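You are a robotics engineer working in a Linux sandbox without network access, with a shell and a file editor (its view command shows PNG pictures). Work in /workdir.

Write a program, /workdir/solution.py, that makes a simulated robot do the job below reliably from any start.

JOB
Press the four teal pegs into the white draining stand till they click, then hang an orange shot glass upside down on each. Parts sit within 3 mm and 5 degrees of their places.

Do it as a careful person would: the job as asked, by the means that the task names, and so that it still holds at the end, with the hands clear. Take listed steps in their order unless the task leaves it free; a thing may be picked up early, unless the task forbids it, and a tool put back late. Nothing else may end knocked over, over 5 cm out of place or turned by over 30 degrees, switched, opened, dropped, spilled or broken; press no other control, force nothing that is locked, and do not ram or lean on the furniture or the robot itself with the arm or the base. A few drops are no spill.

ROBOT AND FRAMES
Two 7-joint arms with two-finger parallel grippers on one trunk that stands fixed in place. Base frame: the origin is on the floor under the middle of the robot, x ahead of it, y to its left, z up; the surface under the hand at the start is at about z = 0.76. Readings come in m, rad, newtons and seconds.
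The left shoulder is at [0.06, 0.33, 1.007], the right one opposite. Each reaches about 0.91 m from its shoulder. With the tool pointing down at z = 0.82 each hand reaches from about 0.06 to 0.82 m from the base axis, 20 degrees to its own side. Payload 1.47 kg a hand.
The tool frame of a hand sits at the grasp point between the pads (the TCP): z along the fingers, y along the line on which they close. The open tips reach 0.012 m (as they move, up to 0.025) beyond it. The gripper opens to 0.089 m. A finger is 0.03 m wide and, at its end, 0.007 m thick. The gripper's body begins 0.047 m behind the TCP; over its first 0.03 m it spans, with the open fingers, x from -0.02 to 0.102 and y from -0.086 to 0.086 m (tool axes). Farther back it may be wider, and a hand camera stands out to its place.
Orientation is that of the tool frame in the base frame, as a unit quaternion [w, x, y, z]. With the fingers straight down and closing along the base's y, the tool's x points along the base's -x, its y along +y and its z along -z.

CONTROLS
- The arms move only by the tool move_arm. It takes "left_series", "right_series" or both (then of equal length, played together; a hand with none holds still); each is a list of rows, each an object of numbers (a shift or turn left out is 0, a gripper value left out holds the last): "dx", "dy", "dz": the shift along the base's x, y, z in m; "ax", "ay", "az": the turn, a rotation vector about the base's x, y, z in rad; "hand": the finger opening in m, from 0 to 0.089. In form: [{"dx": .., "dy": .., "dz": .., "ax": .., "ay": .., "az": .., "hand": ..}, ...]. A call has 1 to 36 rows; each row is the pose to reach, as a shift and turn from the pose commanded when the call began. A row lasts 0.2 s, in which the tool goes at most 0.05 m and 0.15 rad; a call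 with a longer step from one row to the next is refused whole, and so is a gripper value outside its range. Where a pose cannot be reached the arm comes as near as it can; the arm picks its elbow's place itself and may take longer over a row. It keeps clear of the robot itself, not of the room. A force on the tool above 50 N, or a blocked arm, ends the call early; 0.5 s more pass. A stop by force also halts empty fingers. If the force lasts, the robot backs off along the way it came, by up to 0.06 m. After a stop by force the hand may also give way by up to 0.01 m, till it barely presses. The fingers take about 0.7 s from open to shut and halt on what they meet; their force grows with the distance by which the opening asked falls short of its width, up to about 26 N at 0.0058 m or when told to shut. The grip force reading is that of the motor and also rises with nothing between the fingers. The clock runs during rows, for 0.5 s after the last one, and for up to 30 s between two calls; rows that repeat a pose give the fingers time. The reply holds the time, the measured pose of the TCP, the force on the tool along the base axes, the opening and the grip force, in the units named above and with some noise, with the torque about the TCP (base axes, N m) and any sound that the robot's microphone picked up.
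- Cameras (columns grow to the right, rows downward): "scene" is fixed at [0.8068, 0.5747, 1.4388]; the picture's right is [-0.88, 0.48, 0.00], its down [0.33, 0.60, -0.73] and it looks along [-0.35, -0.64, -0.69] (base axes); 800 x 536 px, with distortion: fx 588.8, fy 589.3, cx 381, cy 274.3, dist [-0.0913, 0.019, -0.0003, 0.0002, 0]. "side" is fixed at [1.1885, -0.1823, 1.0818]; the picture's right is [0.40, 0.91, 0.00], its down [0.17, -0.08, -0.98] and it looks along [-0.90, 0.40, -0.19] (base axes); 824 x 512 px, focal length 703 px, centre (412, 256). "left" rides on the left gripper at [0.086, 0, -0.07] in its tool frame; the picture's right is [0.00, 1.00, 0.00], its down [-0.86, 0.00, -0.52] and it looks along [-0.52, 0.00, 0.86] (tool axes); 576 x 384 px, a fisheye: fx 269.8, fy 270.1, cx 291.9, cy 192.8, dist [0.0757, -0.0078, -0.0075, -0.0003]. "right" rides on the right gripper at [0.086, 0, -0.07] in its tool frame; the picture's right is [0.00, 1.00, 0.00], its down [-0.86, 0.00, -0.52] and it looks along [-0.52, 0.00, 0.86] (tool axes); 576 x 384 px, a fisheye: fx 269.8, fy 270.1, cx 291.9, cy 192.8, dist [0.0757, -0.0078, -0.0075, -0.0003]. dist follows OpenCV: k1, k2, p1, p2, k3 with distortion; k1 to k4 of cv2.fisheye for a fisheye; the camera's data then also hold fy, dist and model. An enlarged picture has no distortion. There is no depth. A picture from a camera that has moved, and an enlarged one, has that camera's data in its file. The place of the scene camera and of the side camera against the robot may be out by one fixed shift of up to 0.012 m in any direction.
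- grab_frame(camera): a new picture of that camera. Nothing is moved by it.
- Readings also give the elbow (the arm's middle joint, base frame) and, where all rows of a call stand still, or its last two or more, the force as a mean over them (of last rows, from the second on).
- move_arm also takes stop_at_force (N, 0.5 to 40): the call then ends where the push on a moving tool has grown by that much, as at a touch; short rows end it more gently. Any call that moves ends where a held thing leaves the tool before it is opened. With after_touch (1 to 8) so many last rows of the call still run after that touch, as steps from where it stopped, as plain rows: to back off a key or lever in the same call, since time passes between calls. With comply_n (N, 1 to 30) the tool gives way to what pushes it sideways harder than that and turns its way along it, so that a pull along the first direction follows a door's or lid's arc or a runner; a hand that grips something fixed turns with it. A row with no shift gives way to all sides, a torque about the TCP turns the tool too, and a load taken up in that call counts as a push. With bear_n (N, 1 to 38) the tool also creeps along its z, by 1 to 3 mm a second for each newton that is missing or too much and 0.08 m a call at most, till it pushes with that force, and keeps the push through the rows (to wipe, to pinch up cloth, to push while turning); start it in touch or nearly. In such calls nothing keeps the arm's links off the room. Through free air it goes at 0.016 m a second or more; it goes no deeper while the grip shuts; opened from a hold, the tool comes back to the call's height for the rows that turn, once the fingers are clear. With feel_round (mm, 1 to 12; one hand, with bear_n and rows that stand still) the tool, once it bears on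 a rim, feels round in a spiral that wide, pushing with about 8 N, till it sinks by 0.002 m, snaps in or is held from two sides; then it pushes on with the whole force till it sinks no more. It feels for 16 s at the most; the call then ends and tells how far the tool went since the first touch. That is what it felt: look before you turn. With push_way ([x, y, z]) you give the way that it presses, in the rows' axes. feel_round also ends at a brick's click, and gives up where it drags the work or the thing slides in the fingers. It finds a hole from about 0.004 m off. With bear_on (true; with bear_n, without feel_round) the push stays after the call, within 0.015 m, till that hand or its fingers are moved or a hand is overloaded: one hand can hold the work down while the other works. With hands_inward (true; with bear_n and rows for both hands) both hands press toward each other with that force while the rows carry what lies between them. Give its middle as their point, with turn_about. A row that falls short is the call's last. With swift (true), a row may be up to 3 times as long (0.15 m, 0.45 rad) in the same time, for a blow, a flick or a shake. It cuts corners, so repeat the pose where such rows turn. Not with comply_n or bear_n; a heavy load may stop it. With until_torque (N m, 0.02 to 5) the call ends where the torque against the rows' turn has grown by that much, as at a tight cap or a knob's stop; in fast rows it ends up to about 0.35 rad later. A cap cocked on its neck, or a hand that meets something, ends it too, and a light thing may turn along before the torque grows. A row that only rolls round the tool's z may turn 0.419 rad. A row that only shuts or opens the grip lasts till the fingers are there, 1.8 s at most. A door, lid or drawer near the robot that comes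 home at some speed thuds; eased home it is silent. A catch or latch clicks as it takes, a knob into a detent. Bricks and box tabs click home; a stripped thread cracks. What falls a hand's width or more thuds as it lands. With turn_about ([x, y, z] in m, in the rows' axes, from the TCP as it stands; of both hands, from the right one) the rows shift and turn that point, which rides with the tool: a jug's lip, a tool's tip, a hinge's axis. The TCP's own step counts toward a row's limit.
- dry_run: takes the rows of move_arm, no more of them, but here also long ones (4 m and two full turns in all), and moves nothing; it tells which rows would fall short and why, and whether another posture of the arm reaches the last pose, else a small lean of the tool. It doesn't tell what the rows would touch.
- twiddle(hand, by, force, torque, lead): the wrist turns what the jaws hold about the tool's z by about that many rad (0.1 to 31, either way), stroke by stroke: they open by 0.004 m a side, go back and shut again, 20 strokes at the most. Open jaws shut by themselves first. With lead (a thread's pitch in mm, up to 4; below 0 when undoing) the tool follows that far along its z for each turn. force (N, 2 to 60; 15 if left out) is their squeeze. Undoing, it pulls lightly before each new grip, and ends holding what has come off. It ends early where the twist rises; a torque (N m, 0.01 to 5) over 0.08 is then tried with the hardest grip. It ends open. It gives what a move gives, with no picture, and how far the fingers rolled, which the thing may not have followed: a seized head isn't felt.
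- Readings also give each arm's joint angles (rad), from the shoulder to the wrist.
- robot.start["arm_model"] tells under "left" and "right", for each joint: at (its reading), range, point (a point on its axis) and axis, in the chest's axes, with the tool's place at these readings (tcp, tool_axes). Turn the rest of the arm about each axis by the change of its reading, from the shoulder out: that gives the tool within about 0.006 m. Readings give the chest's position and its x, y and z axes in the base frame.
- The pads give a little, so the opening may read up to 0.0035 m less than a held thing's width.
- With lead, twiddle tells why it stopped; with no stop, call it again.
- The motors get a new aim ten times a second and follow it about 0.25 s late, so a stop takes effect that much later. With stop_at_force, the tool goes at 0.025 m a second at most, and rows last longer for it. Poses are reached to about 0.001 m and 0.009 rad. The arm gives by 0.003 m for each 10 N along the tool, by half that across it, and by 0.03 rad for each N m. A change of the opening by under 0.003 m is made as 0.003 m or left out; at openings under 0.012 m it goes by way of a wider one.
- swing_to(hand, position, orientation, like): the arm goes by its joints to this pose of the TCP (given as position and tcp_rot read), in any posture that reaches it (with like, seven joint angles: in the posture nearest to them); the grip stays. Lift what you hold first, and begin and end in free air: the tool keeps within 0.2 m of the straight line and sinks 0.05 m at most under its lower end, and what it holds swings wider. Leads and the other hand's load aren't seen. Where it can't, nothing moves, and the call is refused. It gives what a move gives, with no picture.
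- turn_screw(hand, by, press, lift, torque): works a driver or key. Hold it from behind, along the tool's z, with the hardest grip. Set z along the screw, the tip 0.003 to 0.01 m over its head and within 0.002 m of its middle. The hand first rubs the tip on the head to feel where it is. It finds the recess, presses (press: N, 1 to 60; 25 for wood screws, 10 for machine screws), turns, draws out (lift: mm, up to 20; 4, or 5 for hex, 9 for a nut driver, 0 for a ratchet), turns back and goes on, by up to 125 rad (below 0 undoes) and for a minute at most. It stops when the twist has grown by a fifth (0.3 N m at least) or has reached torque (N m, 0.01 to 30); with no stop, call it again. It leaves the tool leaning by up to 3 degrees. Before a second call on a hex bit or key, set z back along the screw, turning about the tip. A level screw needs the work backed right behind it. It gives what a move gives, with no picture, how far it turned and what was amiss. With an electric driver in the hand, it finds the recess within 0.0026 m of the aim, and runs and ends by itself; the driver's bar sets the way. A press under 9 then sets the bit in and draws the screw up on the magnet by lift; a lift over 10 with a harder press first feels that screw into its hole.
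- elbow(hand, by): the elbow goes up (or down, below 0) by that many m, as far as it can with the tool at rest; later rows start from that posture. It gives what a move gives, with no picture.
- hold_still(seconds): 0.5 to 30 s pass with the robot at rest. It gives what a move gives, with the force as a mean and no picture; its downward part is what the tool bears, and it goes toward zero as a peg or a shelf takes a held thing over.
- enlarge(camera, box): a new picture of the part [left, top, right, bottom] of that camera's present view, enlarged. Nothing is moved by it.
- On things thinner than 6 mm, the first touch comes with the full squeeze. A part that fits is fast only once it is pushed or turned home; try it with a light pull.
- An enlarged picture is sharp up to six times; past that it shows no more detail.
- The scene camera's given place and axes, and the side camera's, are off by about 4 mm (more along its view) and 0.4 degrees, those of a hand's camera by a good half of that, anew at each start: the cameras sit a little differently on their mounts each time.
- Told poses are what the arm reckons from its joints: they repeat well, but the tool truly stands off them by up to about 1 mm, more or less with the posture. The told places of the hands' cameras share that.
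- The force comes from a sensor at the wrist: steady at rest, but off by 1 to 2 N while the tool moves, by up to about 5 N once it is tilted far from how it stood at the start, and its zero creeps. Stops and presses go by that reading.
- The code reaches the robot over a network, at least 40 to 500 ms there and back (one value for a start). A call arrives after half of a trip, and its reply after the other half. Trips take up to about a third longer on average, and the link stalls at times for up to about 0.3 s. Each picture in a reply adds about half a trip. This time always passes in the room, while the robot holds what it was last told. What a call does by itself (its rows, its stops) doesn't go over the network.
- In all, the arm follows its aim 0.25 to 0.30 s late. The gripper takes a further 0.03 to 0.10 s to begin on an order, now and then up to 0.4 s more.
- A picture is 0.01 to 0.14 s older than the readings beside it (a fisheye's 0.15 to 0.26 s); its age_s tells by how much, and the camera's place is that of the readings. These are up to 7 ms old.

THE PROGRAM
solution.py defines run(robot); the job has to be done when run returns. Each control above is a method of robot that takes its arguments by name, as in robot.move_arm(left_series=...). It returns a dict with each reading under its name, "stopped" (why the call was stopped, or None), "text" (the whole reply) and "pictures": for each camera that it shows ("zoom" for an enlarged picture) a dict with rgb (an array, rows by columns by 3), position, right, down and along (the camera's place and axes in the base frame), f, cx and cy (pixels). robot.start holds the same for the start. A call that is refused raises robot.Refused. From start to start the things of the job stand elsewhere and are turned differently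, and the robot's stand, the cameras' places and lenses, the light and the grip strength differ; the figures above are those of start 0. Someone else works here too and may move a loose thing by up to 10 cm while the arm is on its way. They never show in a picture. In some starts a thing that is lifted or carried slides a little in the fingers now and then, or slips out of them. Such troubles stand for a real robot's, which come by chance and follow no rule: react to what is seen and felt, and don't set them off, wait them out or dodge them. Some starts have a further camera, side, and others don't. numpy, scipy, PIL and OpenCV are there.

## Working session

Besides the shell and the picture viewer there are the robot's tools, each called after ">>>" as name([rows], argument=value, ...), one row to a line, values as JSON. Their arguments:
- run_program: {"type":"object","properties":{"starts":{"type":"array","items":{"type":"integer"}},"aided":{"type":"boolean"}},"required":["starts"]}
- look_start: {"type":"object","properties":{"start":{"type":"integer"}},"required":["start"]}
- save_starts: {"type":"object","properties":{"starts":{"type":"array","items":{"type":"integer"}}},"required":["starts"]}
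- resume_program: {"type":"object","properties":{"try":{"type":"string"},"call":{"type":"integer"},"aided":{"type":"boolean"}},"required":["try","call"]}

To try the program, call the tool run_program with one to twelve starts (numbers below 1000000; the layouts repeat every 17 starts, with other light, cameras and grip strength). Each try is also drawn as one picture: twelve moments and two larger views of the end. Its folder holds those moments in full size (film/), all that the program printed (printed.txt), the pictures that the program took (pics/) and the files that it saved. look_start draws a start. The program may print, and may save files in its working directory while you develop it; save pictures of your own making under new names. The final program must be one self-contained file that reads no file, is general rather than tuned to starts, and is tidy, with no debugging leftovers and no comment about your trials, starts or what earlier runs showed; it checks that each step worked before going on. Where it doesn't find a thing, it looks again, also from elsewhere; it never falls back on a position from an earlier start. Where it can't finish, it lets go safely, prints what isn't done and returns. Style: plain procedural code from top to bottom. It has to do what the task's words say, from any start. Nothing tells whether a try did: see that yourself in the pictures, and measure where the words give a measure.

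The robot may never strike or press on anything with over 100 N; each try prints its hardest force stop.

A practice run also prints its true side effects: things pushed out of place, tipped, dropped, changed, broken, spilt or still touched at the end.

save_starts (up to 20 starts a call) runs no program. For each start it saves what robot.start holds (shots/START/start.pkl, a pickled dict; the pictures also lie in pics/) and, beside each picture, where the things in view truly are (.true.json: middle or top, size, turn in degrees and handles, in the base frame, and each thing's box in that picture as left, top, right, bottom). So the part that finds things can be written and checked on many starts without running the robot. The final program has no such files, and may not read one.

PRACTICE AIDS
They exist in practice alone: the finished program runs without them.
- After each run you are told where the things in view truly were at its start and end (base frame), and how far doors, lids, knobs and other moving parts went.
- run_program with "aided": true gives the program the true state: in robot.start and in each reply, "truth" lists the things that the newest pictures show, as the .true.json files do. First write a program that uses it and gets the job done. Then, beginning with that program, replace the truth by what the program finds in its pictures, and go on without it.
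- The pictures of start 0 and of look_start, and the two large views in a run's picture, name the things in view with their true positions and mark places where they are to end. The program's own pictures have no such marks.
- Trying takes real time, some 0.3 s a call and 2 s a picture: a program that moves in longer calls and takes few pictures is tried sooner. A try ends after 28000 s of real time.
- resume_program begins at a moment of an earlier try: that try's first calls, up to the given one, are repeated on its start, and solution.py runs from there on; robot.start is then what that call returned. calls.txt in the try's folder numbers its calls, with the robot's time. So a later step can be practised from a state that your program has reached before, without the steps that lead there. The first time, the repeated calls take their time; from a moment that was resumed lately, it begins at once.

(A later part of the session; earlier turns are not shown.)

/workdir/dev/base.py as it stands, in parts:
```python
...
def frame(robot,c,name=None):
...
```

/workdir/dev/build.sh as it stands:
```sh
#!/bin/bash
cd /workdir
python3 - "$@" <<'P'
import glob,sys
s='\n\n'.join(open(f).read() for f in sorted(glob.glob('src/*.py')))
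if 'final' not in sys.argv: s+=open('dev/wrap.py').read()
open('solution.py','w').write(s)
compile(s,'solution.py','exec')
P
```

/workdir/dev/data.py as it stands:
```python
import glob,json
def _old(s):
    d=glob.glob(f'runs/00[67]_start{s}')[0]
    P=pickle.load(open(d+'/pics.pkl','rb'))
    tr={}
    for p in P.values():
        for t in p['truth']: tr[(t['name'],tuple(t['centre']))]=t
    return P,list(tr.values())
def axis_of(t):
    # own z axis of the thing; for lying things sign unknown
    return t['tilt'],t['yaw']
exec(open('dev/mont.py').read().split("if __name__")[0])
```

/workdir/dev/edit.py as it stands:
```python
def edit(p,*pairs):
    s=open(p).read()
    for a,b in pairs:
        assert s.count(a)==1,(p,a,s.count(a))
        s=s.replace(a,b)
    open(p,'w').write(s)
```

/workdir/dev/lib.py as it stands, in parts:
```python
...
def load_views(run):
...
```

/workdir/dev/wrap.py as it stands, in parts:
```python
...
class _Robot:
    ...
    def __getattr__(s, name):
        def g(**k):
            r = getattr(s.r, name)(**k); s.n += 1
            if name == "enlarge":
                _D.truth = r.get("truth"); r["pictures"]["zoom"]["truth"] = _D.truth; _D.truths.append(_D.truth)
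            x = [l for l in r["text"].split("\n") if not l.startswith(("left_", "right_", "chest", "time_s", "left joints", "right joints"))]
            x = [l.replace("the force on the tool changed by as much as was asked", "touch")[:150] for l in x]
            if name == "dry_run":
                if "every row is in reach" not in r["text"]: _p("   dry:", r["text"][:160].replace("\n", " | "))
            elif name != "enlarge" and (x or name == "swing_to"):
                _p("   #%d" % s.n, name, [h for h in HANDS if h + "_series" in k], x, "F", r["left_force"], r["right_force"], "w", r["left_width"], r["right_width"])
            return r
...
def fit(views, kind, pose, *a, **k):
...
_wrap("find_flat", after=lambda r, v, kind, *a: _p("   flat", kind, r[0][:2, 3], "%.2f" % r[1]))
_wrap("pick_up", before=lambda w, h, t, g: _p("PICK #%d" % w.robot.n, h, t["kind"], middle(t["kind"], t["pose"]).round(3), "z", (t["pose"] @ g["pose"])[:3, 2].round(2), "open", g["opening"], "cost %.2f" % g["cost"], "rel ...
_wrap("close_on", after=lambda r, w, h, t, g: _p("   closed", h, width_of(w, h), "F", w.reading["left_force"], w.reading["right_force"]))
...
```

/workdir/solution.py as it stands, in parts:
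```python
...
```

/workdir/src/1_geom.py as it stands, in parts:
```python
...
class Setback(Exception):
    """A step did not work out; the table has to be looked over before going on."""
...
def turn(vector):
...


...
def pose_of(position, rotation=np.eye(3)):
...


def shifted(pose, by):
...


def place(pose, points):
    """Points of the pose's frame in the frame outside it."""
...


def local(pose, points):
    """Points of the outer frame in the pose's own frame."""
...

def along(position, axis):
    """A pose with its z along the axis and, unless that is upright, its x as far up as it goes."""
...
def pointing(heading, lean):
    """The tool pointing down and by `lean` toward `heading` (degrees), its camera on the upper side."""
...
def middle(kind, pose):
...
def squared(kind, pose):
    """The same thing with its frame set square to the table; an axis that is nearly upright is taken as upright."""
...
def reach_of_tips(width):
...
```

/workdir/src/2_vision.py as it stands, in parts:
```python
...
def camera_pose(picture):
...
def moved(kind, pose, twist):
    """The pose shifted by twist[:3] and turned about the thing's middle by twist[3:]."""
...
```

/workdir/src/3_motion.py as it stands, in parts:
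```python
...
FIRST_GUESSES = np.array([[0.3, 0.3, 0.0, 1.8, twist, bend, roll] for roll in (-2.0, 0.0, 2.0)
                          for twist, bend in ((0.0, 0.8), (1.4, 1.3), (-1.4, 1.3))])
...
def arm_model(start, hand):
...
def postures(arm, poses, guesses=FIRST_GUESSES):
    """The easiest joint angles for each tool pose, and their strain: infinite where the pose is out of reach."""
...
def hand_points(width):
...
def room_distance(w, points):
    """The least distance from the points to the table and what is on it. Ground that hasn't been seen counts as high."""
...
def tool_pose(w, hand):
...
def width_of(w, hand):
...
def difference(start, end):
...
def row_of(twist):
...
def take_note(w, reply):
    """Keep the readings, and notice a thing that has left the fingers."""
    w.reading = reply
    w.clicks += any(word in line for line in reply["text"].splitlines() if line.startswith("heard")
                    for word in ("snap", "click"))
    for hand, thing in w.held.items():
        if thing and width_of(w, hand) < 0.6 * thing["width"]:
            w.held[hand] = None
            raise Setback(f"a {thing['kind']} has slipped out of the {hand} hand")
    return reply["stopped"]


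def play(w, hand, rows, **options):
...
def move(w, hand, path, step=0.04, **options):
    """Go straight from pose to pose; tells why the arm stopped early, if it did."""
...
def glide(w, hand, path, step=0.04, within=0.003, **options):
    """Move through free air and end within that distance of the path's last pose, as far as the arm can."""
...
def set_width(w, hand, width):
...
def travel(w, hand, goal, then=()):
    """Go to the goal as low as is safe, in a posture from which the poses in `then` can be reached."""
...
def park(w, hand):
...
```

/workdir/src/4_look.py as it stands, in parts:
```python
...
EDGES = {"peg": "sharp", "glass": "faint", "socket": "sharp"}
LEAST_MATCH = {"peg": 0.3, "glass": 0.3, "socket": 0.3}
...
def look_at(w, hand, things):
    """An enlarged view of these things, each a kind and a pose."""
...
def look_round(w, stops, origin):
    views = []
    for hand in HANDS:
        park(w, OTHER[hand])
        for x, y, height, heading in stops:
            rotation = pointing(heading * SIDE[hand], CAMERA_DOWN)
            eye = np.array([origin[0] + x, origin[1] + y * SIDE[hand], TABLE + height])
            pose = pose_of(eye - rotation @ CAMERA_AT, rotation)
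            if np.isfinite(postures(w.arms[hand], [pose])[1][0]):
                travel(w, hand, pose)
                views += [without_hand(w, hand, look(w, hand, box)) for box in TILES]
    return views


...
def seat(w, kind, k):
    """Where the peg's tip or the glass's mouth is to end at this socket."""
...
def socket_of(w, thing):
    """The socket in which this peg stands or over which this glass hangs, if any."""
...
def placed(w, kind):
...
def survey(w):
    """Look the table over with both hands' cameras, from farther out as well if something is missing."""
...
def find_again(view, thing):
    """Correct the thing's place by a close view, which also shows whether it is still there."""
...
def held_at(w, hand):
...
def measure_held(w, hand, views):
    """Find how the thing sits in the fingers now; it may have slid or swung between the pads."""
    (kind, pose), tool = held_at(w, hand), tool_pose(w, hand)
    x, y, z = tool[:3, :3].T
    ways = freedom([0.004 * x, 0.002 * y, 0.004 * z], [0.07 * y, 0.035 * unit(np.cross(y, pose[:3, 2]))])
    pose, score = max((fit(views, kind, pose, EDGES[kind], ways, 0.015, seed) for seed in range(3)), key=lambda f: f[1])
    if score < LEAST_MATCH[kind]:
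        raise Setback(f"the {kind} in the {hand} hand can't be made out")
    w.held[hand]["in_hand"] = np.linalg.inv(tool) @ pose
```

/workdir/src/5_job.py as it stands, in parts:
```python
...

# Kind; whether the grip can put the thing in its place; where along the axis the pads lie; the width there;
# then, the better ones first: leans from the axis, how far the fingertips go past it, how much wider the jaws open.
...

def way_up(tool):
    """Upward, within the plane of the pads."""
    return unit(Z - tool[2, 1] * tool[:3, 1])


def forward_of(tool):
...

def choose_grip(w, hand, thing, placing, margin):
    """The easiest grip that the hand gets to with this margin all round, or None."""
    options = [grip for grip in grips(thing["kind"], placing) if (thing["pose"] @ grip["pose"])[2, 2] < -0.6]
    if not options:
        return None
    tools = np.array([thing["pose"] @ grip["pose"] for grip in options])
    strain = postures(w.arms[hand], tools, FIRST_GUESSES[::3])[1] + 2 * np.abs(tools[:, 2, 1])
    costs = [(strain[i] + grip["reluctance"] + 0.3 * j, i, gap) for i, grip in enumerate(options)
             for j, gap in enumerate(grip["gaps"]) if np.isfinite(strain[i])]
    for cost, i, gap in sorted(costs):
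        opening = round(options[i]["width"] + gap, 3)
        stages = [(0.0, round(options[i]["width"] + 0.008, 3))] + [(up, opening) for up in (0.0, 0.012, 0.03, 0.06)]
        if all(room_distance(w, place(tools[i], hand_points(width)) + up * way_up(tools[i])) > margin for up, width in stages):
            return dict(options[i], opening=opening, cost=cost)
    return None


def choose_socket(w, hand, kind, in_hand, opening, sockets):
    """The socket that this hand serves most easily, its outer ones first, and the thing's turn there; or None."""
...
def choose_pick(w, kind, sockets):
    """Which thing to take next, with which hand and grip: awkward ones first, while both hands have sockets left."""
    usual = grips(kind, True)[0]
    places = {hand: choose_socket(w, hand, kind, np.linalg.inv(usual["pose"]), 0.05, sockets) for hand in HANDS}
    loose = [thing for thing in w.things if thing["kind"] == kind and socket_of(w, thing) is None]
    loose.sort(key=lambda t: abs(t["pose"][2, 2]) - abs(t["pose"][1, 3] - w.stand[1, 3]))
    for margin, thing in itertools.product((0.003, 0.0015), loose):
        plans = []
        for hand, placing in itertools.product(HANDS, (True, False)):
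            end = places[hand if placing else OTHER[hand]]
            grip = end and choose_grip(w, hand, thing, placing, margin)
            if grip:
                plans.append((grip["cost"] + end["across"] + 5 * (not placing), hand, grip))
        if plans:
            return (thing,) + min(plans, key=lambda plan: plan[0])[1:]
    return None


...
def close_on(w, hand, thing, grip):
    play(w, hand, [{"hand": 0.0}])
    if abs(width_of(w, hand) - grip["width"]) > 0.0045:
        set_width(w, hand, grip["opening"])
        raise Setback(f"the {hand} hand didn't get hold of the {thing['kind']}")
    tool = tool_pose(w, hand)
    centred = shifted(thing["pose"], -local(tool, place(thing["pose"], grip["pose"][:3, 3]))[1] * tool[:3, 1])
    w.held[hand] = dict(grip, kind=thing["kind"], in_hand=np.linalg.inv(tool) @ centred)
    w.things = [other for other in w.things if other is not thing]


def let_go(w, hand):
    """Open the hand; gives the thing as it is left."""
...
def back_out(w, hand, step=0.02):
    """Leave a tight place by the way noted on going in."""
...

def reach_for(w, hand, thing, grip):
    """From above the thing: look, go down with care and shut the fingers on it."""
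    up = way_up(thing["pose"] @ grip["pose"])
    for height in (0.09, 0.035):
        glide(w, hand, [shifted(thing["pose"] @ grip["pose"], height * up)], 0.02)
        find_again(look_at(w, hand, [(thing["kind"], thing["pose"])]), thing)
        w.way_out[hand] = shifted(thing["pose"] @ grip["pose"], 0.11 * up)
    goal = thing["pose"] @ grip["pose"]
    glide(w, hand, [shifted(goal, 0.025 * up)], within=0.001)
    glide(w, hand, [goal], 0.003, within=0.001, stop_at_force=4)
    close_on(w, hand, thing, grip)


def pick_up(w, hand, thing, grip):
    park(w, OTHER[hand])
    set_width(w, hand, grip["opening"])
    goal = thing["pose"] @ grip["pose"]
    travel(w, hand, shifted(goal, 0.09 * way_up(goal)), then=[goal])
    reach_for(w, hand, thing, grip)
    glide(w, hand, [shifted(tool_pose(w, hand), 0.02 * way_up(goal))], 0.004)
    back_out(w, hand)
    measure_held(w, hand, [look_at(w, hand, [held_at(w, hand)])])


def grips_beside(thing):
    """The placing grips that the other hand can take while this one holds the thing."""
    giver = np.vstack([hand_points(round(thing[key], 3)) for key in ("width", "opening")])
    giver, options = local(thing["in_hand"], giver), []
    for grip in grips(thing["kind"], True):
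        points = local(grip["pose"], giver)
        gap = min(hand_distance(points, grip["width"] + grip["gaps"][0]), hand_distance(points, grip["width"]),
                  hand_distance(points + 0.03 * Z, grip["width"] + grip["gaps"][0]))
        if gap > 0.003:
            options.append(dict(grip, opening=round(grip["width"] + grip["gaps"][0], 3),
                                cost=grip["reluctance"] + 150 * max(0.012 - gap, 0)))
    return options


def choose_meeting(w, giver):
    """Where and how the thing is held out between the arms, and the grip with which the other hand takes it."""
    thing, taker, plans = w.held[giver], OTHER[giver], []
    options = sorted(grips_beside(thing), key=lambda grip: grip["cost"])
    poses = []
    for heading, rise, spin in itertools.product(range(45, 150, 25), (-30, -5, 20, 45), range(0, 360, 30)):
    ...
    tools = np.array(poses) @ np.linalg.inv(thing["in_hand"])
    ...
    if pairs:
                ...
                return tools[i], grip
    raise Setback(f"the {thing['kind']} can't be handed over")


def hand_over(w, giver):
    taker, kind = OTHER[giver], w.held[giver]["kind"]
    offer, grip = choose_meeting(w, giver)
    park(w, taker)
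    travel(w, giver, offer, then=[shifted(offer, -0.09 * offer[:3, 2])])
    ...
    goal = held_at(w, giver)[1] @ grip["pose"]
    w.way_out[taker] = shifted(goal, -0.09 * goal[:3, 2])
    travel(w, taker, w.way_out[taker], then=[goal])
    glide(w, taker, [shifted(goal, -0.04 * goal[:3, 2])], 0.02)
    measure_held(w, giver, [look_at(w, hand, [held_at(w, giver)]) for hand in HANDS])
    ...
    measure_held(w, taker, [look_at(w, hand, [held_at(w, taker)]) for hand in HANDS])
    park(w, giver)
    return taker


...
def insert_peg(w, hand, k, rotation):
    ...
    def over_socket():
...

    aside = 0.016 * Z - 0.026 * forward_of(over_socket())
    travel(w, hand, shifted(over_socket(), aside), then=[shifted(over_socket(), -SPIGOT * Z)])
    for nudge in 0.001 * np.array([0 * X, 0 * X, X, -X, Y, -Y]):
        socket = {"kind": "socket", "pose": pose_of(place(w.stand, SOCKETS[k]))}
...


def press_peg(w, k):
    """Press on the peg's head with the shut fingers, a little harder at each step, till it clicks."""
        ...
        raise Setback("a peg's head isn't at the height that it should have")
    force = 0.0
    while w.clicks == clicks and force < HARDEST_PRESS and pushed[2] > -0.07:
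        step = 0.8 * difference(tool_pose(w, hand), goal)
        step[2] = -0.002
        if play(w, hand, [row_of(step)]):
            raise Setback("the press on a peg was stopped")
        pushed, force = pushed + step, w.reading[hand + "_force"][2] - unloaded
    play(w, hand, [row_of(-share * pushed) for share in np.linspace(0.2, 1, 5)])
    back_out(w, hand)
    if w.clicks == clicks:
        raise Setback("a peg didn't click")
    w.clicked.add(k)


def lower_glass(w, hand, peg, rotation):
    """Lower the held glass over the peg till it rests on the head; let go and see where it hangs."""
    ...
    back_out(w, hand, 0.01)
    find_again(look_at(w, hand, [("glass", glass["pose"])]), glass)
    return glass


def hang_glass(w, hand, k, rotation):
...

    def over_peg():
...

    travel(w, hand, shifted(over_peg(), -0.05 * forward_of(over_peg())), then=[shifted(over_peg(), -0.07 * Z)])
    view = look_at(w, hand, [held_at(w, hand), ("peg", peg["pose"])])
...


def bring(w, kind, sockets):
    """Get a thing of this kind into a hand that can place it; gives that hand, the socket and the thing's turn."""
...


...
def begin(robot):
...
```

```bash
cd /workdir && cat > /tmp/p.py <<'E'
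exec(open('dev/edit.py').read())
s=open('src/5_job.py').read()
a=s.index('# Kind; whether'); b=s.index('def way_up(tool)')
s=s[:a]+'''# A grip can put the thing in its place, or pass it to the other hand, or at least get it out of a tight spot.
PLACING, PASSING, FREEING = range(3)
# Kind; use; where along the axis the pads lie; the width between them; then, the better ones first:
# leans from the axis, how far the fingertips go past it, how much wider the jaws open.
GRIPS = [("peg", PLACING, 0.0765, 0.027, (30, 40), (0.0128,), (0.018, 0.01)),
         ("peg", PASSING, 0.034, 0.014, (90, 105, 75, 120, 60), (0.008, 0.005, 0.002), (0.026, 0.014, 0.008)),
         ("peg", PASSING, 0.0125, 0.0216, (160, 145), (0.012,), (0.018,)),
         ("peg", FREEING, 0.051, 0.014, (90,), (0.007, 0.004), (0.014, 0.008)),
         ("peg", FREEING, 0.006, 0.0216, (90, 120), (0.007, 0.004), (0.014, 0.008)),
         ("peg", FREEING, 0.082, 0.027, (90, 60), (0.008, 0.004), (0.014, 0.008)),
         ("peg", FREEING, 0.0405, LENGTH["peg"], (90,), (0.007, 0.004), (0.008,)),
         ("glass", PLACING, 0.052, 0.04, (30, 40), (0.012,), (0.022, 0.012)),
         ("glass", PASSING, 0.01, 0.045, (160, 145), (0.0113,), (0.021, 0.011)),
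         ("glass", PASSING, 0.014, 0.045, (90, 105, 120, 75, 135), (0.01, 0.004), (0.021, 0.011)),
         ("glass", FREEING, 0.05, 0.04, (90, 60), (0.008, 0.003), (0.018, 0.01))]
FINGER_CORNER = np.array([-0.0135, 0.0, 0.0245])
STEADY_PRESS, HARDEST_PRESS = 24.0, 38.0


@functools.lru_cache(maxsize=None)
def grips(kind, use):
    """Ways to hold the thing, each with the tool's pose in the thing's frame."""
    found = []
    for _, _, height, width, leans, pasts, gaps in (g for g in GRIPS if g[:2] == (kind, use)):
        end_to_end = width == LENGTH[kind]
        rolls = (90, 270) if end_to_end else (0,) if use == PLACING else (0, 180)
        offsets = (0.0, 0.004, -0.004, 0.008, -0.008) if end_to_end else (0.0,)
        for lean, past, heading, roll, offset in itertools.product(leans, pasts, range(0, 360, 15), rolls, offsets):
            rotation = pointing(heading, lean) @ turn(np.radians(roll) * Z)
            pose = pose_of(height * Z + rotation @ [offset, 0, past - reach_of_tips(width)], rotation)
            found.append({"pose": pose, "width": width, "gaps": gaps, "use": use,
                          "reluctance": 0.2 * leans.index(lean) + 0.5 * pasts.index(past) + 30 * abs(offset)})
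    return found


'''+s[b:]
open('src/5_job.py','w').write(s)
edit('src/5_job.py',
('def choose_grip(w, hand, thing, placing, margin):','def choose_grip(w, hand, thing, use, margin):'),
('grips(thing["kind"], placing) if','grips(thing["kind"], use) if'),
('usual = grips(kind, True)[0]','usual = grips(kind, PLACING)[0]'),
('for grip in grips(thing["kind"], True):','for grip in grips(thing["kind"], PLACING):'),
('''    for margin, thing in itertools.product((0.003, 0.0015), loose):
        plans = []
        for hand, placing in itertools.product(HANDS, (True, False)):
            end = places[hand if placing else OTHER[hand]]
            grip = end and choose_grip(w, hand, thing, placing, margin)
            if grip:
                plans.append((grip["cost"] + end["across"] + 5 * (not placing), hand, grip))
        if plans:
            return (thing,) + min(plans, key=lambda plan: plan[0])[1:]
    return None
''','''    rounds = [(0.003, (PLACING, PASSING)), (0.002, (PLACING, PASSING, FREEING)), (0.0007, (PLACING, PASSING, FREEING))]
    for (margin, uses), thing in itertools.product(rounds, loose):
        plans = []
        for hand, use in itertools.product(HANDS, uses):
            end = places[hand if use == PLACING else OTHER[hand]]
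            grip = (end or use != PLACING) and choose_grip(w, hand, thing, use, margin)
            if grip:
                plans.append((grip["cost"] + (end["across"] if end else 10) + 5 * use, hand, grip))
        if plans:
            return (thing,) + min(plans, key=lambda plan: plan[0])[1:]
    return choose_obstacle(w, kind, loose)


def choose_obstacle(w, kind, blocked):
    """A loose thing of the other kind close to one that can't be taken, with a hand and grip to move it away; or None."""
    others = [thing for thing in w.things if thing["kind"] != kind and socket_of(w, thing) is None]
    for thing, other in itertools.product(blocked, others):
        if np.linalg.norm(middle(kind, thing["pose"]) - middle(other["kind"], other["pose"])) < 0.075:
            for hand, use in itertools.product(HANDS, (PLACING, PASSING, FREEING)):
                if grip := choose_grip(w, hand, other, use, 0.0015):
                    return other, hand, grip
    return None
'''),
)
E
python3 /tmp/p.py; cat > dev/t16.py <<'E'
exec(open('dev/lib.py').read())
def mk(s):
    st=pickle.load(open(f'shots/{s}/start.pkl','rb')); w=begin(SimpleNamespace(start=st))
    w.stand,w.board,w.things=pickle.load(open(f'dev/state{s}.pkl','rb')); return w
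def plan_all(w):
    out=[]
    for kind in('peg','glass'):
        for n in range(4):
            free=[k for k in range(4) if k not in placed(w,kind)]
            p=choose_pick(w,kind,free)
            if not p: out.append('NONE'); break
            t,h,g=p; T=t['pose']@g['pose']
            c=min(room_distance(w,place(T,hand_points(g['opening']))+u*way_up(T)) for u in(0,.012,.03))
            w.things=[x for x in w.things if x is not t]
            if t['kind']!=kind: out.append('OBST'); continue
            hh=h if g['use']==PLACING else OTHER[h]; u=grips(kind,PLACING)[0]
            e=choose_socket(w,hh,kind,np.linalg.inv(u['pose']),0.05,free) or choose_socket(w,OTHER[hh],kind,np.linalg.inv(u['pose']),0.05,free)
            w.things.append({'kind':kind,'pose':pose_of(seat(w,kind,e['socket']))})
            out.append(f"{h[0]}{g['use']}" + (f"(w{g['width']*1000:.0f} c{c*1000:.1f} r{g['reluctance']:.1f} z{T[2,2]:.2f})" if g['use']==2 or c<0.003 or g['reluctance']>0.9 else '')+f">{e['socket']}")
    return ' '.join(out)
if sys.argv[0].endswith('t16.py'):
  for s in map(int,sys.argv[1:]):
    t0=time.time(); print(s,plan_all(mk(s)),'%.0fs'%(time.time()-t0),flush=True)
E
export OMP_NUM_THREADS=1; (python3 dev/t16.py 0 1 2 3 4 5 6 7 & python3 dev/t16.py 8 10 12 13 14 15 16; wait) | sort -n
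```

```text
0 l1(w14 c3.7 r1.4 z-0.90)>0 r0>1 l0>3 l0>2 l1>0 l1>1 r1>3 r1>2 1s
1 r0>0 l0>3 r0>1 l0>2 l1>0 r1>3 l1>1 r1>2 1s
2 l1>0 r0>1 l0>3 l0>2 l1>0 r1>3 l1>1 NONE 1s
3 l1>0 l0>3 l0>2 l2(w81 c2.2 r0.2 z-0.97)>1 r1>3 r1>2 l1>0 l1>1 4s
4 l1>0 l0>3 r0>1 l0>2 l1>0 l1>1 r1>3 r1>2 2s
5 l0>3 r0>0 l0>2 l1(w14 c2.5 r1.0 z-0.87)>1 l1>0 l1>1 r1>3 r1>2 4s
6 r0>0 l0>3 r0>1 l0>2 r1>3 r1>2 l1>0 l1>1 1s
7 r0>0 l0>3 r0>1 l0>2 r1>3 l1>0 l1>1 r1>2 1s
8 r0>0 l0>3 r0>1 l0>2 l1>0 l1>1 r1>3 r1>2 1s
10 l1>0 r0>1 l0>3 l0>2 l1>0 r1>3 r1>2 l1>1 2s
12 l1>0 l1>1 l0>3 l0>2 l1>0 l1>1 r1>3 r1>2 2s
13 l1(w14 c3.1 r1.0 z-1.00)>0 l1>1 l0>3 l0>2 l1>0 l1>1 r1>3 r1>2 2s
14 l1>0 r0>1 l0>3 r2(w27 c4.1 r0.7 z-0.89)>2 l1>0 r1>3 l1>1 r1>2 4s
15 r0>0 r0>1 l2(w27 c6.5 r0.0 z-1.00)>2 l2(w27 c3.2 r0.5 z-1.00)>3 r1>3 r1>2 l1>0 l1>1 5s
16 l1>0 l0>3 l0>2 l2(w81 c1.3 r0.5 z-0.97)>1 r1>3 l1>0 r1>2 l1>1 5s
```

```bash
cd /workdir && cat > dev/t17.py <<'E'
exec(open('dev/t16.py').read())
def best(w,t):
    out={}
    for use in range(3):
        O=[g for g in grips(t['kind'],use) if (t['pose']@g['pose'])[2,2]<-0.6]
        if not O: continue
        T=np.array([t['pose']@g['pose'] for g in O]); ok=np.isfinite(postures(w.arms['left'],T,FIRST_GUESSES[::3])[1])|np.isfinite(postures(w.arms['right'],T,FIRST_GUESSES[::3])[1])
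        for g,tool,o in zip(O,T,ok):
            if not o: continue
            for gap in g['gaps']:
                op=round(g['width']+gap,3); st=[(0.0, round(g["width"] + 0.008, 3))] + [(up, op) for up in (0.0, 0.012, 0.03, 0.06)]
                c=min(room_distance(w, place(tool, hand_points(width)) + up * way_up(tool)) for up,width in st)
                k=(use,round(g['width']*1000)); out[k]=max(out.get(k,-9),round(float(c)*1000,1))
    return out
for s in map(int,sys.argv[1:]):
    w=mk(s); L=[t for t in w.things if t['kind']=='peg' and abs(t['pose'][2,2])<0.9]
    for t in L: print(s,local(w.board,middle('peg',t['pose'])).round(3),t['pose'][:3,2].round(2),'first',best(w,t))
    for t in L:
        w.things=[x for x in mk(s).things if x['kind']=='glass']+[t]+[{'kind':'peg','pose':pose_of(seat(w,'peg',k))} for k in range(4)]
        print(s,'   last',best(w,t))
E
export OMP_NUM_THREADS=1; (python3 dev/t17.py 3 14 & python3 dev/t17.py 15 16; wait) | sort -s -n -k1,1
```

```text
3 [0.024 0.205 0.004] [-0.07 -1.    0.04] first {(1, 14): 4.0, (2, 14): 4.0, (2, 22): 4.1, (2, 27): -4.4, (2, 81): 4.0}
3 [0.01  0.013 0.013] [ 0.1  -0.99  0.02] first {(1, 14): -0.9, (2, 14): -0.6, (2, 22): -4.3, (2, 27): -5.3, (2, 81): 0.0}
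3    last {(1, 14): 4.0, (2, 14): 4.0, (2, 22): 4.1, (2, 27): -4.4, (2, 81): 4.0}
3    last {(1, 14): -0.9, (2, 14): -0.6, (2, 22): -4.3, (2, 27): -2.9, (2, 81): 4.0}
14 [-0.007  0.146  0.012] [-1.    0.01  0.04] first {(1, 14): 0.3, (2, 14): -0.8, (2, 22): -2.6, (2, 27): 3.6, (2, 81): -3.9}
14 [0.005 0.194 0.003] [0.72 0.69 0.03] first {(1, 14): 4.0, (2, 14): 4.0, (2, 22): -5.5, (2, 27): 4.0, (2, 81): -3.0}
14    last {(1, 14): 0.6, (2, 14): -0.8, (2, 22): -2.6, (2, 27): 3.6, (2, 81): -3.9}
14    last {(1, 14): 4.0, (2, 14): 4.0, (2, 22): 1.4, (2, 27): 4.0, (2, 81): 0.7}
15 [0.005 0.144 0.01 ] [-0.61  0.78 -0.09] first {(1, 14): -1.1, (2, 14): -0.7, (2, 22): -0.2, (2, 27): -4.0, (2, 81): 0.2}
15 [-0.003  0.2    0.004] [-0.68  0.73  0.02] first {(1, 14): -2.4, (2, 14): 1.3, (2, 22): -5.0, (2, 27): 4.0, (2, 81): 1.7}
15    last {(1, 14): -1.1, (2, 14): -0.6, (2, 22): -0.2, (2, 27): 4.0, (2, 81): 0.2}
15    last {(1, 14): 4.0, (2, 14): 4.0, (2, 22): -1.1, (2, 27): 4.0, (2, 81): 2.6}
16 [0.015 0.068 0.013] [-0.07  1.    0.04] first {(1, 14): -0.6, (2, 14): -0.5, (2, 22): -3.6, (2, 27): -2.2, (2, 81): 1.3}
16 [-0.017  0.213  0.005] [ 0.6  -0.8   0.04] first {(1, 14): 4.0, (2, 14): 4.0, (2, 22): 4.1, (2, 27): 4.0, (2, 81): 4.0}
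16    last {(1, 14): -0.8, (2, 14): -0.5, (2, 22): -3.6, (2, 27): -3.7, (2, 81): 1.3}
16    last {(1, 14): 4.0, (2, 14): 4.0, (2, 22): 4.1, (2, 27): 4.0, (2, 81): 4.0}
```

```bash
cd /workdir && cat > /tmp/p.py <<'E'
exec(open('dev/edit.py').read())
edit('src/5_job.py',
('rolls = (90, 270) if end_to_end','rolls = (86, 90, 94, 266, 270, 274) if end_to_end'),
('''    rounds = [(0.003, (PLACING, PASSING)), (0.002, (PLACING, PASSING, FREEING)), (0.0007, (PLACING, PASSING, FREEING))]
    for (margin, uses), thing in itertools.product(rounds, loose):
''','''    for margin, uses, thing in itertools.product((0.003, 0.002, 0.0007), ((PLACING, PASSING), (FREEING,)), loose):
'''),
('''def reach_for(w, hand, thing, grip):
    """From above the thing: look, go down with care and shut the fingers on it."""
    up = way_up(thing["pose"] @ grip["pose"])
''','''def reach_for(w, hand, thing, grip):
    """Go over the thing, look, go down with care and shut the fingers on it."""
    goal = thing["pose"] @ grip["pose"]
    up = way_up(goal)
    park(w, OTHER[hand])
    set_width(w, hand, grip["opening"])
    travel(w, hand, shifted(goal, 0.09 * up), then=[goal])
'''),
('''    park(w, OTHER[hand])
    set_width(w, hand, grip["opening"])
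    goal = thing["pose"] @ grip["pose"]
    travel(w, hand, shifted(goal, 0.09 * way_up(goal)), then=[goal])
    reach_for(w, hand, thing, grip)
    glide(w, hand, [shifted(tool_pose(w, hand), 0.02 * way_up(goal))], 0.004)
    back_out(w, hand)
    measure_held(w, hand, [look_at(w, hand, [held_at(w, hand)])])
''','''    reach_for(w, hand, thing, grip)
    glide(w, hand, [shifted(tool_pose(w, hand), 0.02 * way_up(tool_pose(w, hand)))], 0.004)
    back_out(w, hand)
    measure_held(w, hand, [look_at(w, hand, [held_at(w, hand)])])


def choose_rest(w, hand):
    """The tool's pose for leaving its load on the bare table in front of the board."""
    thing = w.held[hand]
    taken = np.array([middle(other["kind"], other["pose"])[:2] for other in w.things] + [w.stand[:2, 3]])
    spots = [np.array([w.board[0, 3] - back, SIDE[hand] * y]) for back in (0.21, 0.26) for y in (0.04, 0.12, -0.04, -0.12, 0.2)]
    spot = max(spots, key=lambda spot: min(np.linalg.norm(taken - spot, axis=1).min(), 0.11))
    tools, costs = [], []
    for rank, (height, axis) in enumerate(RESTS[thing["kind"]]):
        for heading, spin in itertools.product(np.radians(range(0, 360, 30)), np.radians(range(0, 360, 10))):
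            rest = along(np.r_[spot, TABLE + height], axis) @ pose_of(0 * Z, turn(spin * Z))
            tool = moved(thing["kind"], rest, np.r_[spot - middle(thing["kind"], rest)[:2], 0, heading * Z]) @ np.linalg.inv(thing["in_hand"])
            if tool[2, 2] < -0.3:
                low = place(tool, hand_points(round(thing["width"], 3)))[:, 2].min() - TABLE
                tools.append(shifted(tool, max(-low, 0) * Z))
                costs.append(2 * rank + 400 * max(0.003 - low, 0) + 2 * abs(tool[2, 1]))
    costs = costs + postures(w.arms[hand], np.array(tools), FIRST_GUESSES[::3])[1]
    for i in np.argsort(costs)[:np.isfinite(costs).sum()]:
        if room_distance(w, place(tools[i], hand_points(thing["opening"])) + 0.01 * Z) > 0.008:
            return tools[i]
    raise Setback(f"there is no room to put the {thing['kind']} down")


def set_down(w, hand):
    goal = choose_rest(w, hand)
    park(w, OTHER[hand])
    travel(w, hand, shifted(goal, 0.06 * Z), then=[goal])
    w.way_out[hand] = shifted(goal, 0.09 * way_up(goal))
    glide(w, hand, [shifted(goal, 0.02 * Z)], 0.01)
    if not move(w, hand, [shifted(goal, -0.012 * Z)], 0.0015, stop_at_force=2.5):
        raise Setback("the table isn't where it should be")
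    thing = let_go(w, hand)
    w.things.append(dict(thing, pose=squared(thing["kind"], thing["pose"])))
    back_out(w, hand, 0.01)
'''),
('''FINGER_CORNER =''','''# How things rest on the table, the steadier ways first: the height of their origin and their axis.
RESTS = {"peg": [(0.0104, [1, 0, 0.04])], "glass": [(0.0, Z), (0.064, -Z), (0.023, [1, 0, -0.0625])]}
FINGER_CORNER ='''),
('''    w.held[hand] = dict(grip, kind=thing["kind"], in_hand=np.linalg.inv(tool) @ centred)''',
 '''    w.held[hand] = dict(grip, kind=thing["kind"], in_hand=np.linalg.inv(tool) @ centred, setbacks=0)'''),
('''"""Where and how the thing is held out between the arms, and the grip with which the other hand takes it."""''',
 '''"""How the thing is held out between the arms, and the grip with which the other hand takes it; or None."""'''),
('''    raise Setback(f"the {thing['kind']} can't be handed over")


def hand_over(w, giver):
    taker, kind = OTHER[giver], w.held[giver]["kind"]
    offer, grip = choose_meeting(w, giver)
''','''    return None


def hand_over(w, giver, offer, grip):
    taker, kind = OTHER[giver], w.held[giver]["kind"]
'''),
('''    w.way_out[taker] = shifted(goal, -0.09 * goal[:3, 2])
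    travel(w, taker, w.way_out[taker], then=[goal])
''','''    travel(w, taker, shifted(goal, -0.09 * goal[:3, 2]), then=[goal])
    w.way_out[taker] = tool_pose(w, taker)
'''),
('''    park(w, giver)
    return taker
''',''),
('''    aside = 0.016 * Z - 0.026 * forward_of(over_socket())
''','''    aside = 0.016 * Z - 0.026 * forward_of(over_socket())
    park(w, OTHER[hand])
'''),
('''    force = 0.0
    while w.clicks == clicks and force < HARDEST_PRESS and pushed[2] > -0.07:
        step = 0.8 * difference(tool_pose(w, hand), goal)
        step[2] = -0.002
        if play(w, hand, [row_of(step)]):
            raise Setback("the press on a peg was stopped")
        pushed, force = pushed + step, w.reading[hand + "_force"][2] - unloaded
    play(w, hand, [row_of(-share * pushed) for share in np.linspace(0.2, 1, 5)])
    back_out(w, hand)
    if w.clicks == clicks:
        raise Setback("a peg didn't click")
    w.clicked.add(k)
''','''    force, stopped = 0.0, None
    while w.clicks == clicks and not stopped and force < STEADY_PRESS and pushed[2] > -0.04:
        step = 0.8 * difference(tool_pose(w, hand), goal)
        step[2] = -0.0025
        stopped = play(w, hand, [row_of(step)])
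        pushed, force = pushed + step, w.reading[hand + "_force"][2] - unloaded
    if w.clicks == clicks and not stopped:
        stopped = play(w, hand, [{}] * 10, bear_n=HARDEST_PRESS, push_way=[0, 0, -1])
        pushed[2] *= HARDEST_PRESS / max(force, STEADY_PRESS)
    if not stopped:
        play(w, hand, [row_of(-share * pushed) for share in np.linspace(0.2, 1, 5)])
    w.presses[k] += 1
    if w.clicks > clicks or w.presses[k] >= 3:
        w.clicked.add(k)
    if w.clicks == clicks:
        print(f"Peg {k + 1} didn't click under the hardest press.")
    back_out(w, hand)
'''),
('''    find_again(look_at(w, hand, [("glass", glass["pose"])]), glass)
    return glass
''','''    find_again(look_at(w, hand, [("glass", glass["pose"])]), glass)
'''),
('''    travel(w, hand, shifted(over_peg(), -0.05''','''    park(w, OTHER[hand])
    travel(w, hand, shifted(over_peg(), -0.05'''),
)
s=open('src/5_job.py').read()
a=s.index('def bring(w, kind, sockets):')
s=s[:a]+'''def off_centre(w):
    """The sockets whose glasses don't hang well enough on the middle of their pegs."""
    pegs = placed(w, "peg")
    return [k for k, glass in placed(w, "glass").items()
            if k in pegs and np.linalg.norm((glass["pose"] - pegs[k]["pose"])[:2, 3]) > 0.0018]


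def centre_glass(w, k):
    glass, hand = placed(w, "glass")[k], HANDS[k < 2]
    glass["pose"] = pose_of(np.r_[glass["pose"][:2, 3], seat(w, "glass", k)[2]])
    grip = choose_grip(w, hand, glass, PLACING, 0.002)
    if grip is None:
        raise Setback("a hanging glass can't be taken hold of")
    reach_for(w, hand, glass, grip)
    lower_glass(w, hand, placed(w, "peg")[k], np.eye(3))


# ---------------------------------------------------------------- the job

def use_held(w, hand, kind, sockets):
    """Put the held thing in its place, or else pass it on, or else put it down to be taken anew."""
    thing = w.held[hand]
    if thing["kind"] == kind and thing["setbacks"] < 3:
        if thing["use"] == PLACING:
            if end := choose_socket(w, hand, kind, thing["in_hand"], thing["opening"], sockets):
                return (insert_peg if kind == "peg" else hang_glass)(w, hand, end["socket"], end["turn"])
        elif meeting := choose_meeting(w, hand):
            return hand_over(w, hand, *meeting)
    return set_down(w, hand)


def next_step(w):
    kind = "peg" if len(w.clicked) < 4 else "glass"
    sockets = [k for k in range(4) if k not in placed(w, kind)]
    holding = [hand for hand in HANDS if w.held[hand]]
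    unpressed = [k for k in placed(w, "peg") if k not in w.clicked]
    if holding:
        use_held(w, holding[0], kind if sockets else None, sockets)
    elif unpressed:
        press_peg(w, unpressed[0])
    elif not sockets:
        centre_glass(w, off_centre(w)[0])
    elif plan := choose_pick(w, kind, sockets):
        pick_up(w, *plan)
    else:
        raise Setback(f"no {kind} can be taken")


def shortfalls(w):
    """What isn't done, in words."""
    if w.stand is None:
        return ["the stand hasn't been found"]
    return ([f"socket {k + 1} has no peg pressed home" for k in range(4) if k not in w.clicked]
            + [f"socket {k + 1} has no glass" for k in range(4) if k not in placed(w, "glass")]
            + [f"the glass at socket {k + 1} hangs off centre" for k in off_centre(w)])


def begin(robot):
    w = SimpleNamespace(robot=robot, reading=robot.start, stand=None, board=None, things=[], calibrated=False,
                        clicks=0, clicked=set(), presses=[0] * 4, held=dict.fromkeys(HANDS), way_out=dict.fromkeys(HANDS),
                        camera_errors=dict.fromkeys(HANDS, np.zeros(6)))
    w.arms = {hand: arm_model(robot.start, hand) for hand in HANDS}
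    w.mounts = {hand: np.linalg.inv(tool_pose(w, hand)) @ camera_pose(robot.start["pictures"][hand]) for hand in HANDS}
    return w


def work(w):
    """Take step after step; look the table over first, after each setback and at the end. Give up if nothing is gained."""
    fewest, idle, sure = 8, 0, False
    while idle < PATIENCE:
        try:
            if not sure or not shortfalls(w):
                for hand in HANDS:
                    back_out(w, hand)
                survey(w)
                if not shortfalls(w):
                    return
            sure = True
            next_step(w)
        except (Setback, w.robot.Refused) as setback:
            print(f"Setback: {setback}.")
            sure, idle = False, idle + 1
            for thing in filter(None, w.held.values()):
                thing["setbacks"] += 1
        left = len(shortfalls(w)) if w.stand is not None else 8
        fewest, idle = (left, 0) if left < fewest else (fewest, idle + 1)


def run(robot):
    w = begin(robot)
    work(w)
    for step, hand in itertools.product((back_out, set_down, park), HANDS):
        try:
            if w.held[hand] or step is not set_down:
                step(w, hand)
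        except (Setback, robot.Refused) as setback:
            print(f"Setback: {setback}.")
    print("Not done: " + "; ".join(shortfalls(w)) + "." if shortfalls(w) else "All four pegs are home and bear their glasses.")
'''
s=s.replace('STEADY_PRESS, HARDEST_PRESS = 24.0, 38.0\n','STEADY_PRESS, HARDEST_PRESS = 24.0, 38.0\nPATIENCE = 24\n')
s=s.replace('return (thing,) + min(plans, key=lambda plan: plan[0])[1:]','_, hand, grip = min(plans, key=lambda plan: plan[0])\n            return hand, thing, grip')
s=s.replace('return other, hand, grip','return hand, other, grip')
open('src/5_job.py','w').write(s)
edit('src/3_motion.py',('width_of(w, hand) < 0.6 * thing["width"]','width_of(w, hand) < 0.006'))
edit('src/4_look.py',
('''    pose, score = max((fit(views, kind, pose, EDGES[kind], ways, 0.015, seed) for seed in range(3)), key=lambda f: f[1])
    if score < LEAST_MATCH[kind]:
        raise Setback(f"the {kind} in''','''    fits = [fit(views, kind, pose, EDGES[kind], ways, 0.015, seed) for seed in range(3)]
    for across, deeper, swing in itertools.product((-0.008, 0, 0.008), (-0.008, 0, 0.008, 0.016), (-0.3, -0.15, 0, 0.15, 0.3)):
        slid = pose_of([across, 0, 0.012 + deeper], turn(swing * Y)) @ pose_of(-0.012 * Z)
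        other, score = fit(views, kind, tool @ slid @ w.held[hand]["in_hand"], EDGES[kind], ways, 0.015)
        fits.append((other, score - 0.05))
    pose, score = max(fits, key=lambda f: f[1])
    if score < LEAST_MATCH[kind]:
        raise Setback(f"the {kind} in'''))
edit('dev/t16.py',('t,h,g=p','h,t,g=p'))
E
python3 /tmp/p.py; cat > dev/t18.py <<'E'
exec(open('dev/lib.py').read())
rng=np.random.default_rng(0)
for run in sys.argv[1:]:
    V=load_views(run); out=[]
    for v in V:
        for tag,kind,p0,p1,sc in v.get('fits',[]):
            if tag!='held' or sum(any(f[3] is p1 or np.array_equal(f[3],p1) for f in u.get('fits',[])) for u in V)>1: continue
            h=v['hand']; tool=v['tool']; q=Rotation.from_matrix(tool[:3,:3]).as_quat()
            res=[]
            for slide in (0,1):
                ih=np.linalg.inv(tool)@(p1 if slide else p0)
                if slide: ih=np.linalg.inv(pose_of([rng.uniform(-.01,.01),0,0.012+rng.uniform(-.005,.012)],turn(rng.uniform(-.3,.3)*Y))@pose_of(-0.012*Z))@ih
                w=SimpleNamespace(reading={h+'_position':tool[:3,3],h+'_tcp_rot':[q[3],*q[:3]]},held={h:{'kind':kind,'in_hand':ih}}); t0=time.time()
                try: measure_held(w,h,[v])
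                except Setback: pass
                p=tool@w.held[h]['in_hand']; res.append(np.linalg.norm(middle(kind,p)-middle(kind,p1))*1000)
            out.append(f"{kind[0]}{v['n']}:{res[0]:.1f}/{res[1]:.1f}")
    print(run,' '.join(out),'%.1fs'%(time.time()-t0),flush=True)
E
export OMP_NUM_THREADS=1; (python3 dev/t18.py 010_start2 & python3 dev/t18.py 010_start12; wait); python3 dev/t16.py 3 5 14 15 16
```

```text
010_start2 p32:0.1/0.1 p33:0.4/0.4 p38:0.1/0.3 p42:0.0/0.0 p43:0.1/0.1 p47:0.0/0.0 p48:0.0/0.0 p52:0.1/0.4 p53:0.0/0.0 g57:0.0/0.4 g58:0.1/0.2 g63:0.6/0.5 g67:0.0/0.1 g68:0.3/0.2 g73:0.1/0.1 g77:0.1/0.1 g78:0.1/1.0 g83:0.0/0.1 g87:0.2/0.3 g88:0.1/0.1 g93:0.1/0.0 0.8s
010_start12 p32:0.0/0.2 p33:0.0/0.0 p38:0.1/0.2 p42:0.1/0.0 p43:0.0/0.1 p48:0.0/0.0 p52:0.0/0.0 p53:0.1/0.2 p57:0.0/0.0 p58:0.0/0.1 g62:0.0/0.0 g63:0.0/0.1 g68:1.4/0.1 g72:0.1/0.2 g73:0.0/0.0 g78:0.2/5.6 g82:0.0/0.5 g83:0.1/0.5 g88:0.1/0.1 g92:0.1/0.1 g93:0.0/0.0 g98:0.0/6.1 0.7s
3 l1>0 l0>3 l0>2 l2(w81 c3.3 r0.6 z-0.97)>1 r1>3 r1>2 l1>0 l1>1 4s
5 l0>3 r0>0 l0>2 l2(w22 c5.8 r0.0 z-1.00)>1 l1>0 l1>1 r1>3 r1>2 4s
14 l1>0 r0>1 l0>3 r2(w27 c4.1 r0.7 z-0.89)>2 l1>0 r1>3 l1>1 r1>2 3s
15 r0>0 r0>1 l2(w27 c6.5 r0.0 z-1.00)>2 l2(w27 c3.7 r0.5 z-0.96)>3 r1>3 r1>2 l1>0 l1>1 5s
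16 l1>0 l0>3 l0>2 l2(w81 c2.2 r0.5 z-0.97)>1 r1>3 l1>0 r1>2 l1>1 5s
```

```bash
cd /workdir && cat > /tmp/p.py <<'E'
exec(open('dev/edit.py').read())
edit('src/4_look.py',
('''    pose, score = max(fits, key=lambda f: f[1])
    if score < LEAST_MATCH[kind]:
        raise Setback(f"the {kind} in''','''    best = max(fits, key=lambda f: f[1])
    pose, score = max([best] + [fit(views, kind, best[0], EDGES[kind], ways, 0.015, seed) for seed in (1, 2)], key=lambda f: f[1])
    if score < LEAST_MATCH[kind]:
        raise Setback(f"the {kind} in'''))
edit('dev/wrap.py',
('"left joints", "right joints"))]','"left joints", "right joints", "stops so far"))]'),
('"rel %.1f" % g["reluctance"]','"rel %.1f" % g["reluctance"], "use", g["use"], g["width"]'))
E
python3 /tmp/p.py; dev/build.sh; cat > dev/rep.py <<'E'
import glob,sys,re
for d in sorted(glob.glob(f'runs/{sys.argv[1]}_start*'),key=lambda d:int(d.split('start')[1])):
    try: L=open(d+'/log.txt').read().splitlines()
    except Exception: print(d,'no log'); continue
    s=int(d.split('start')[1]); n=lambda k:sum(k in l for l in L)
    print(f'{s}(L{s%17})','surveys',n('SURVEY'),'setdown',n('SET_DOWN'),'centre',n('CENTRE_GLASS'),L[-1].strip()[:40],'|',open(d+'/printed.txt').read().strip().splitlines()[-1][:90])
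    for l in L:
        if 'SETBACK' in l or 'Traceback' in l: print('     ',l[:150])
E
```

```text
(no output)
```

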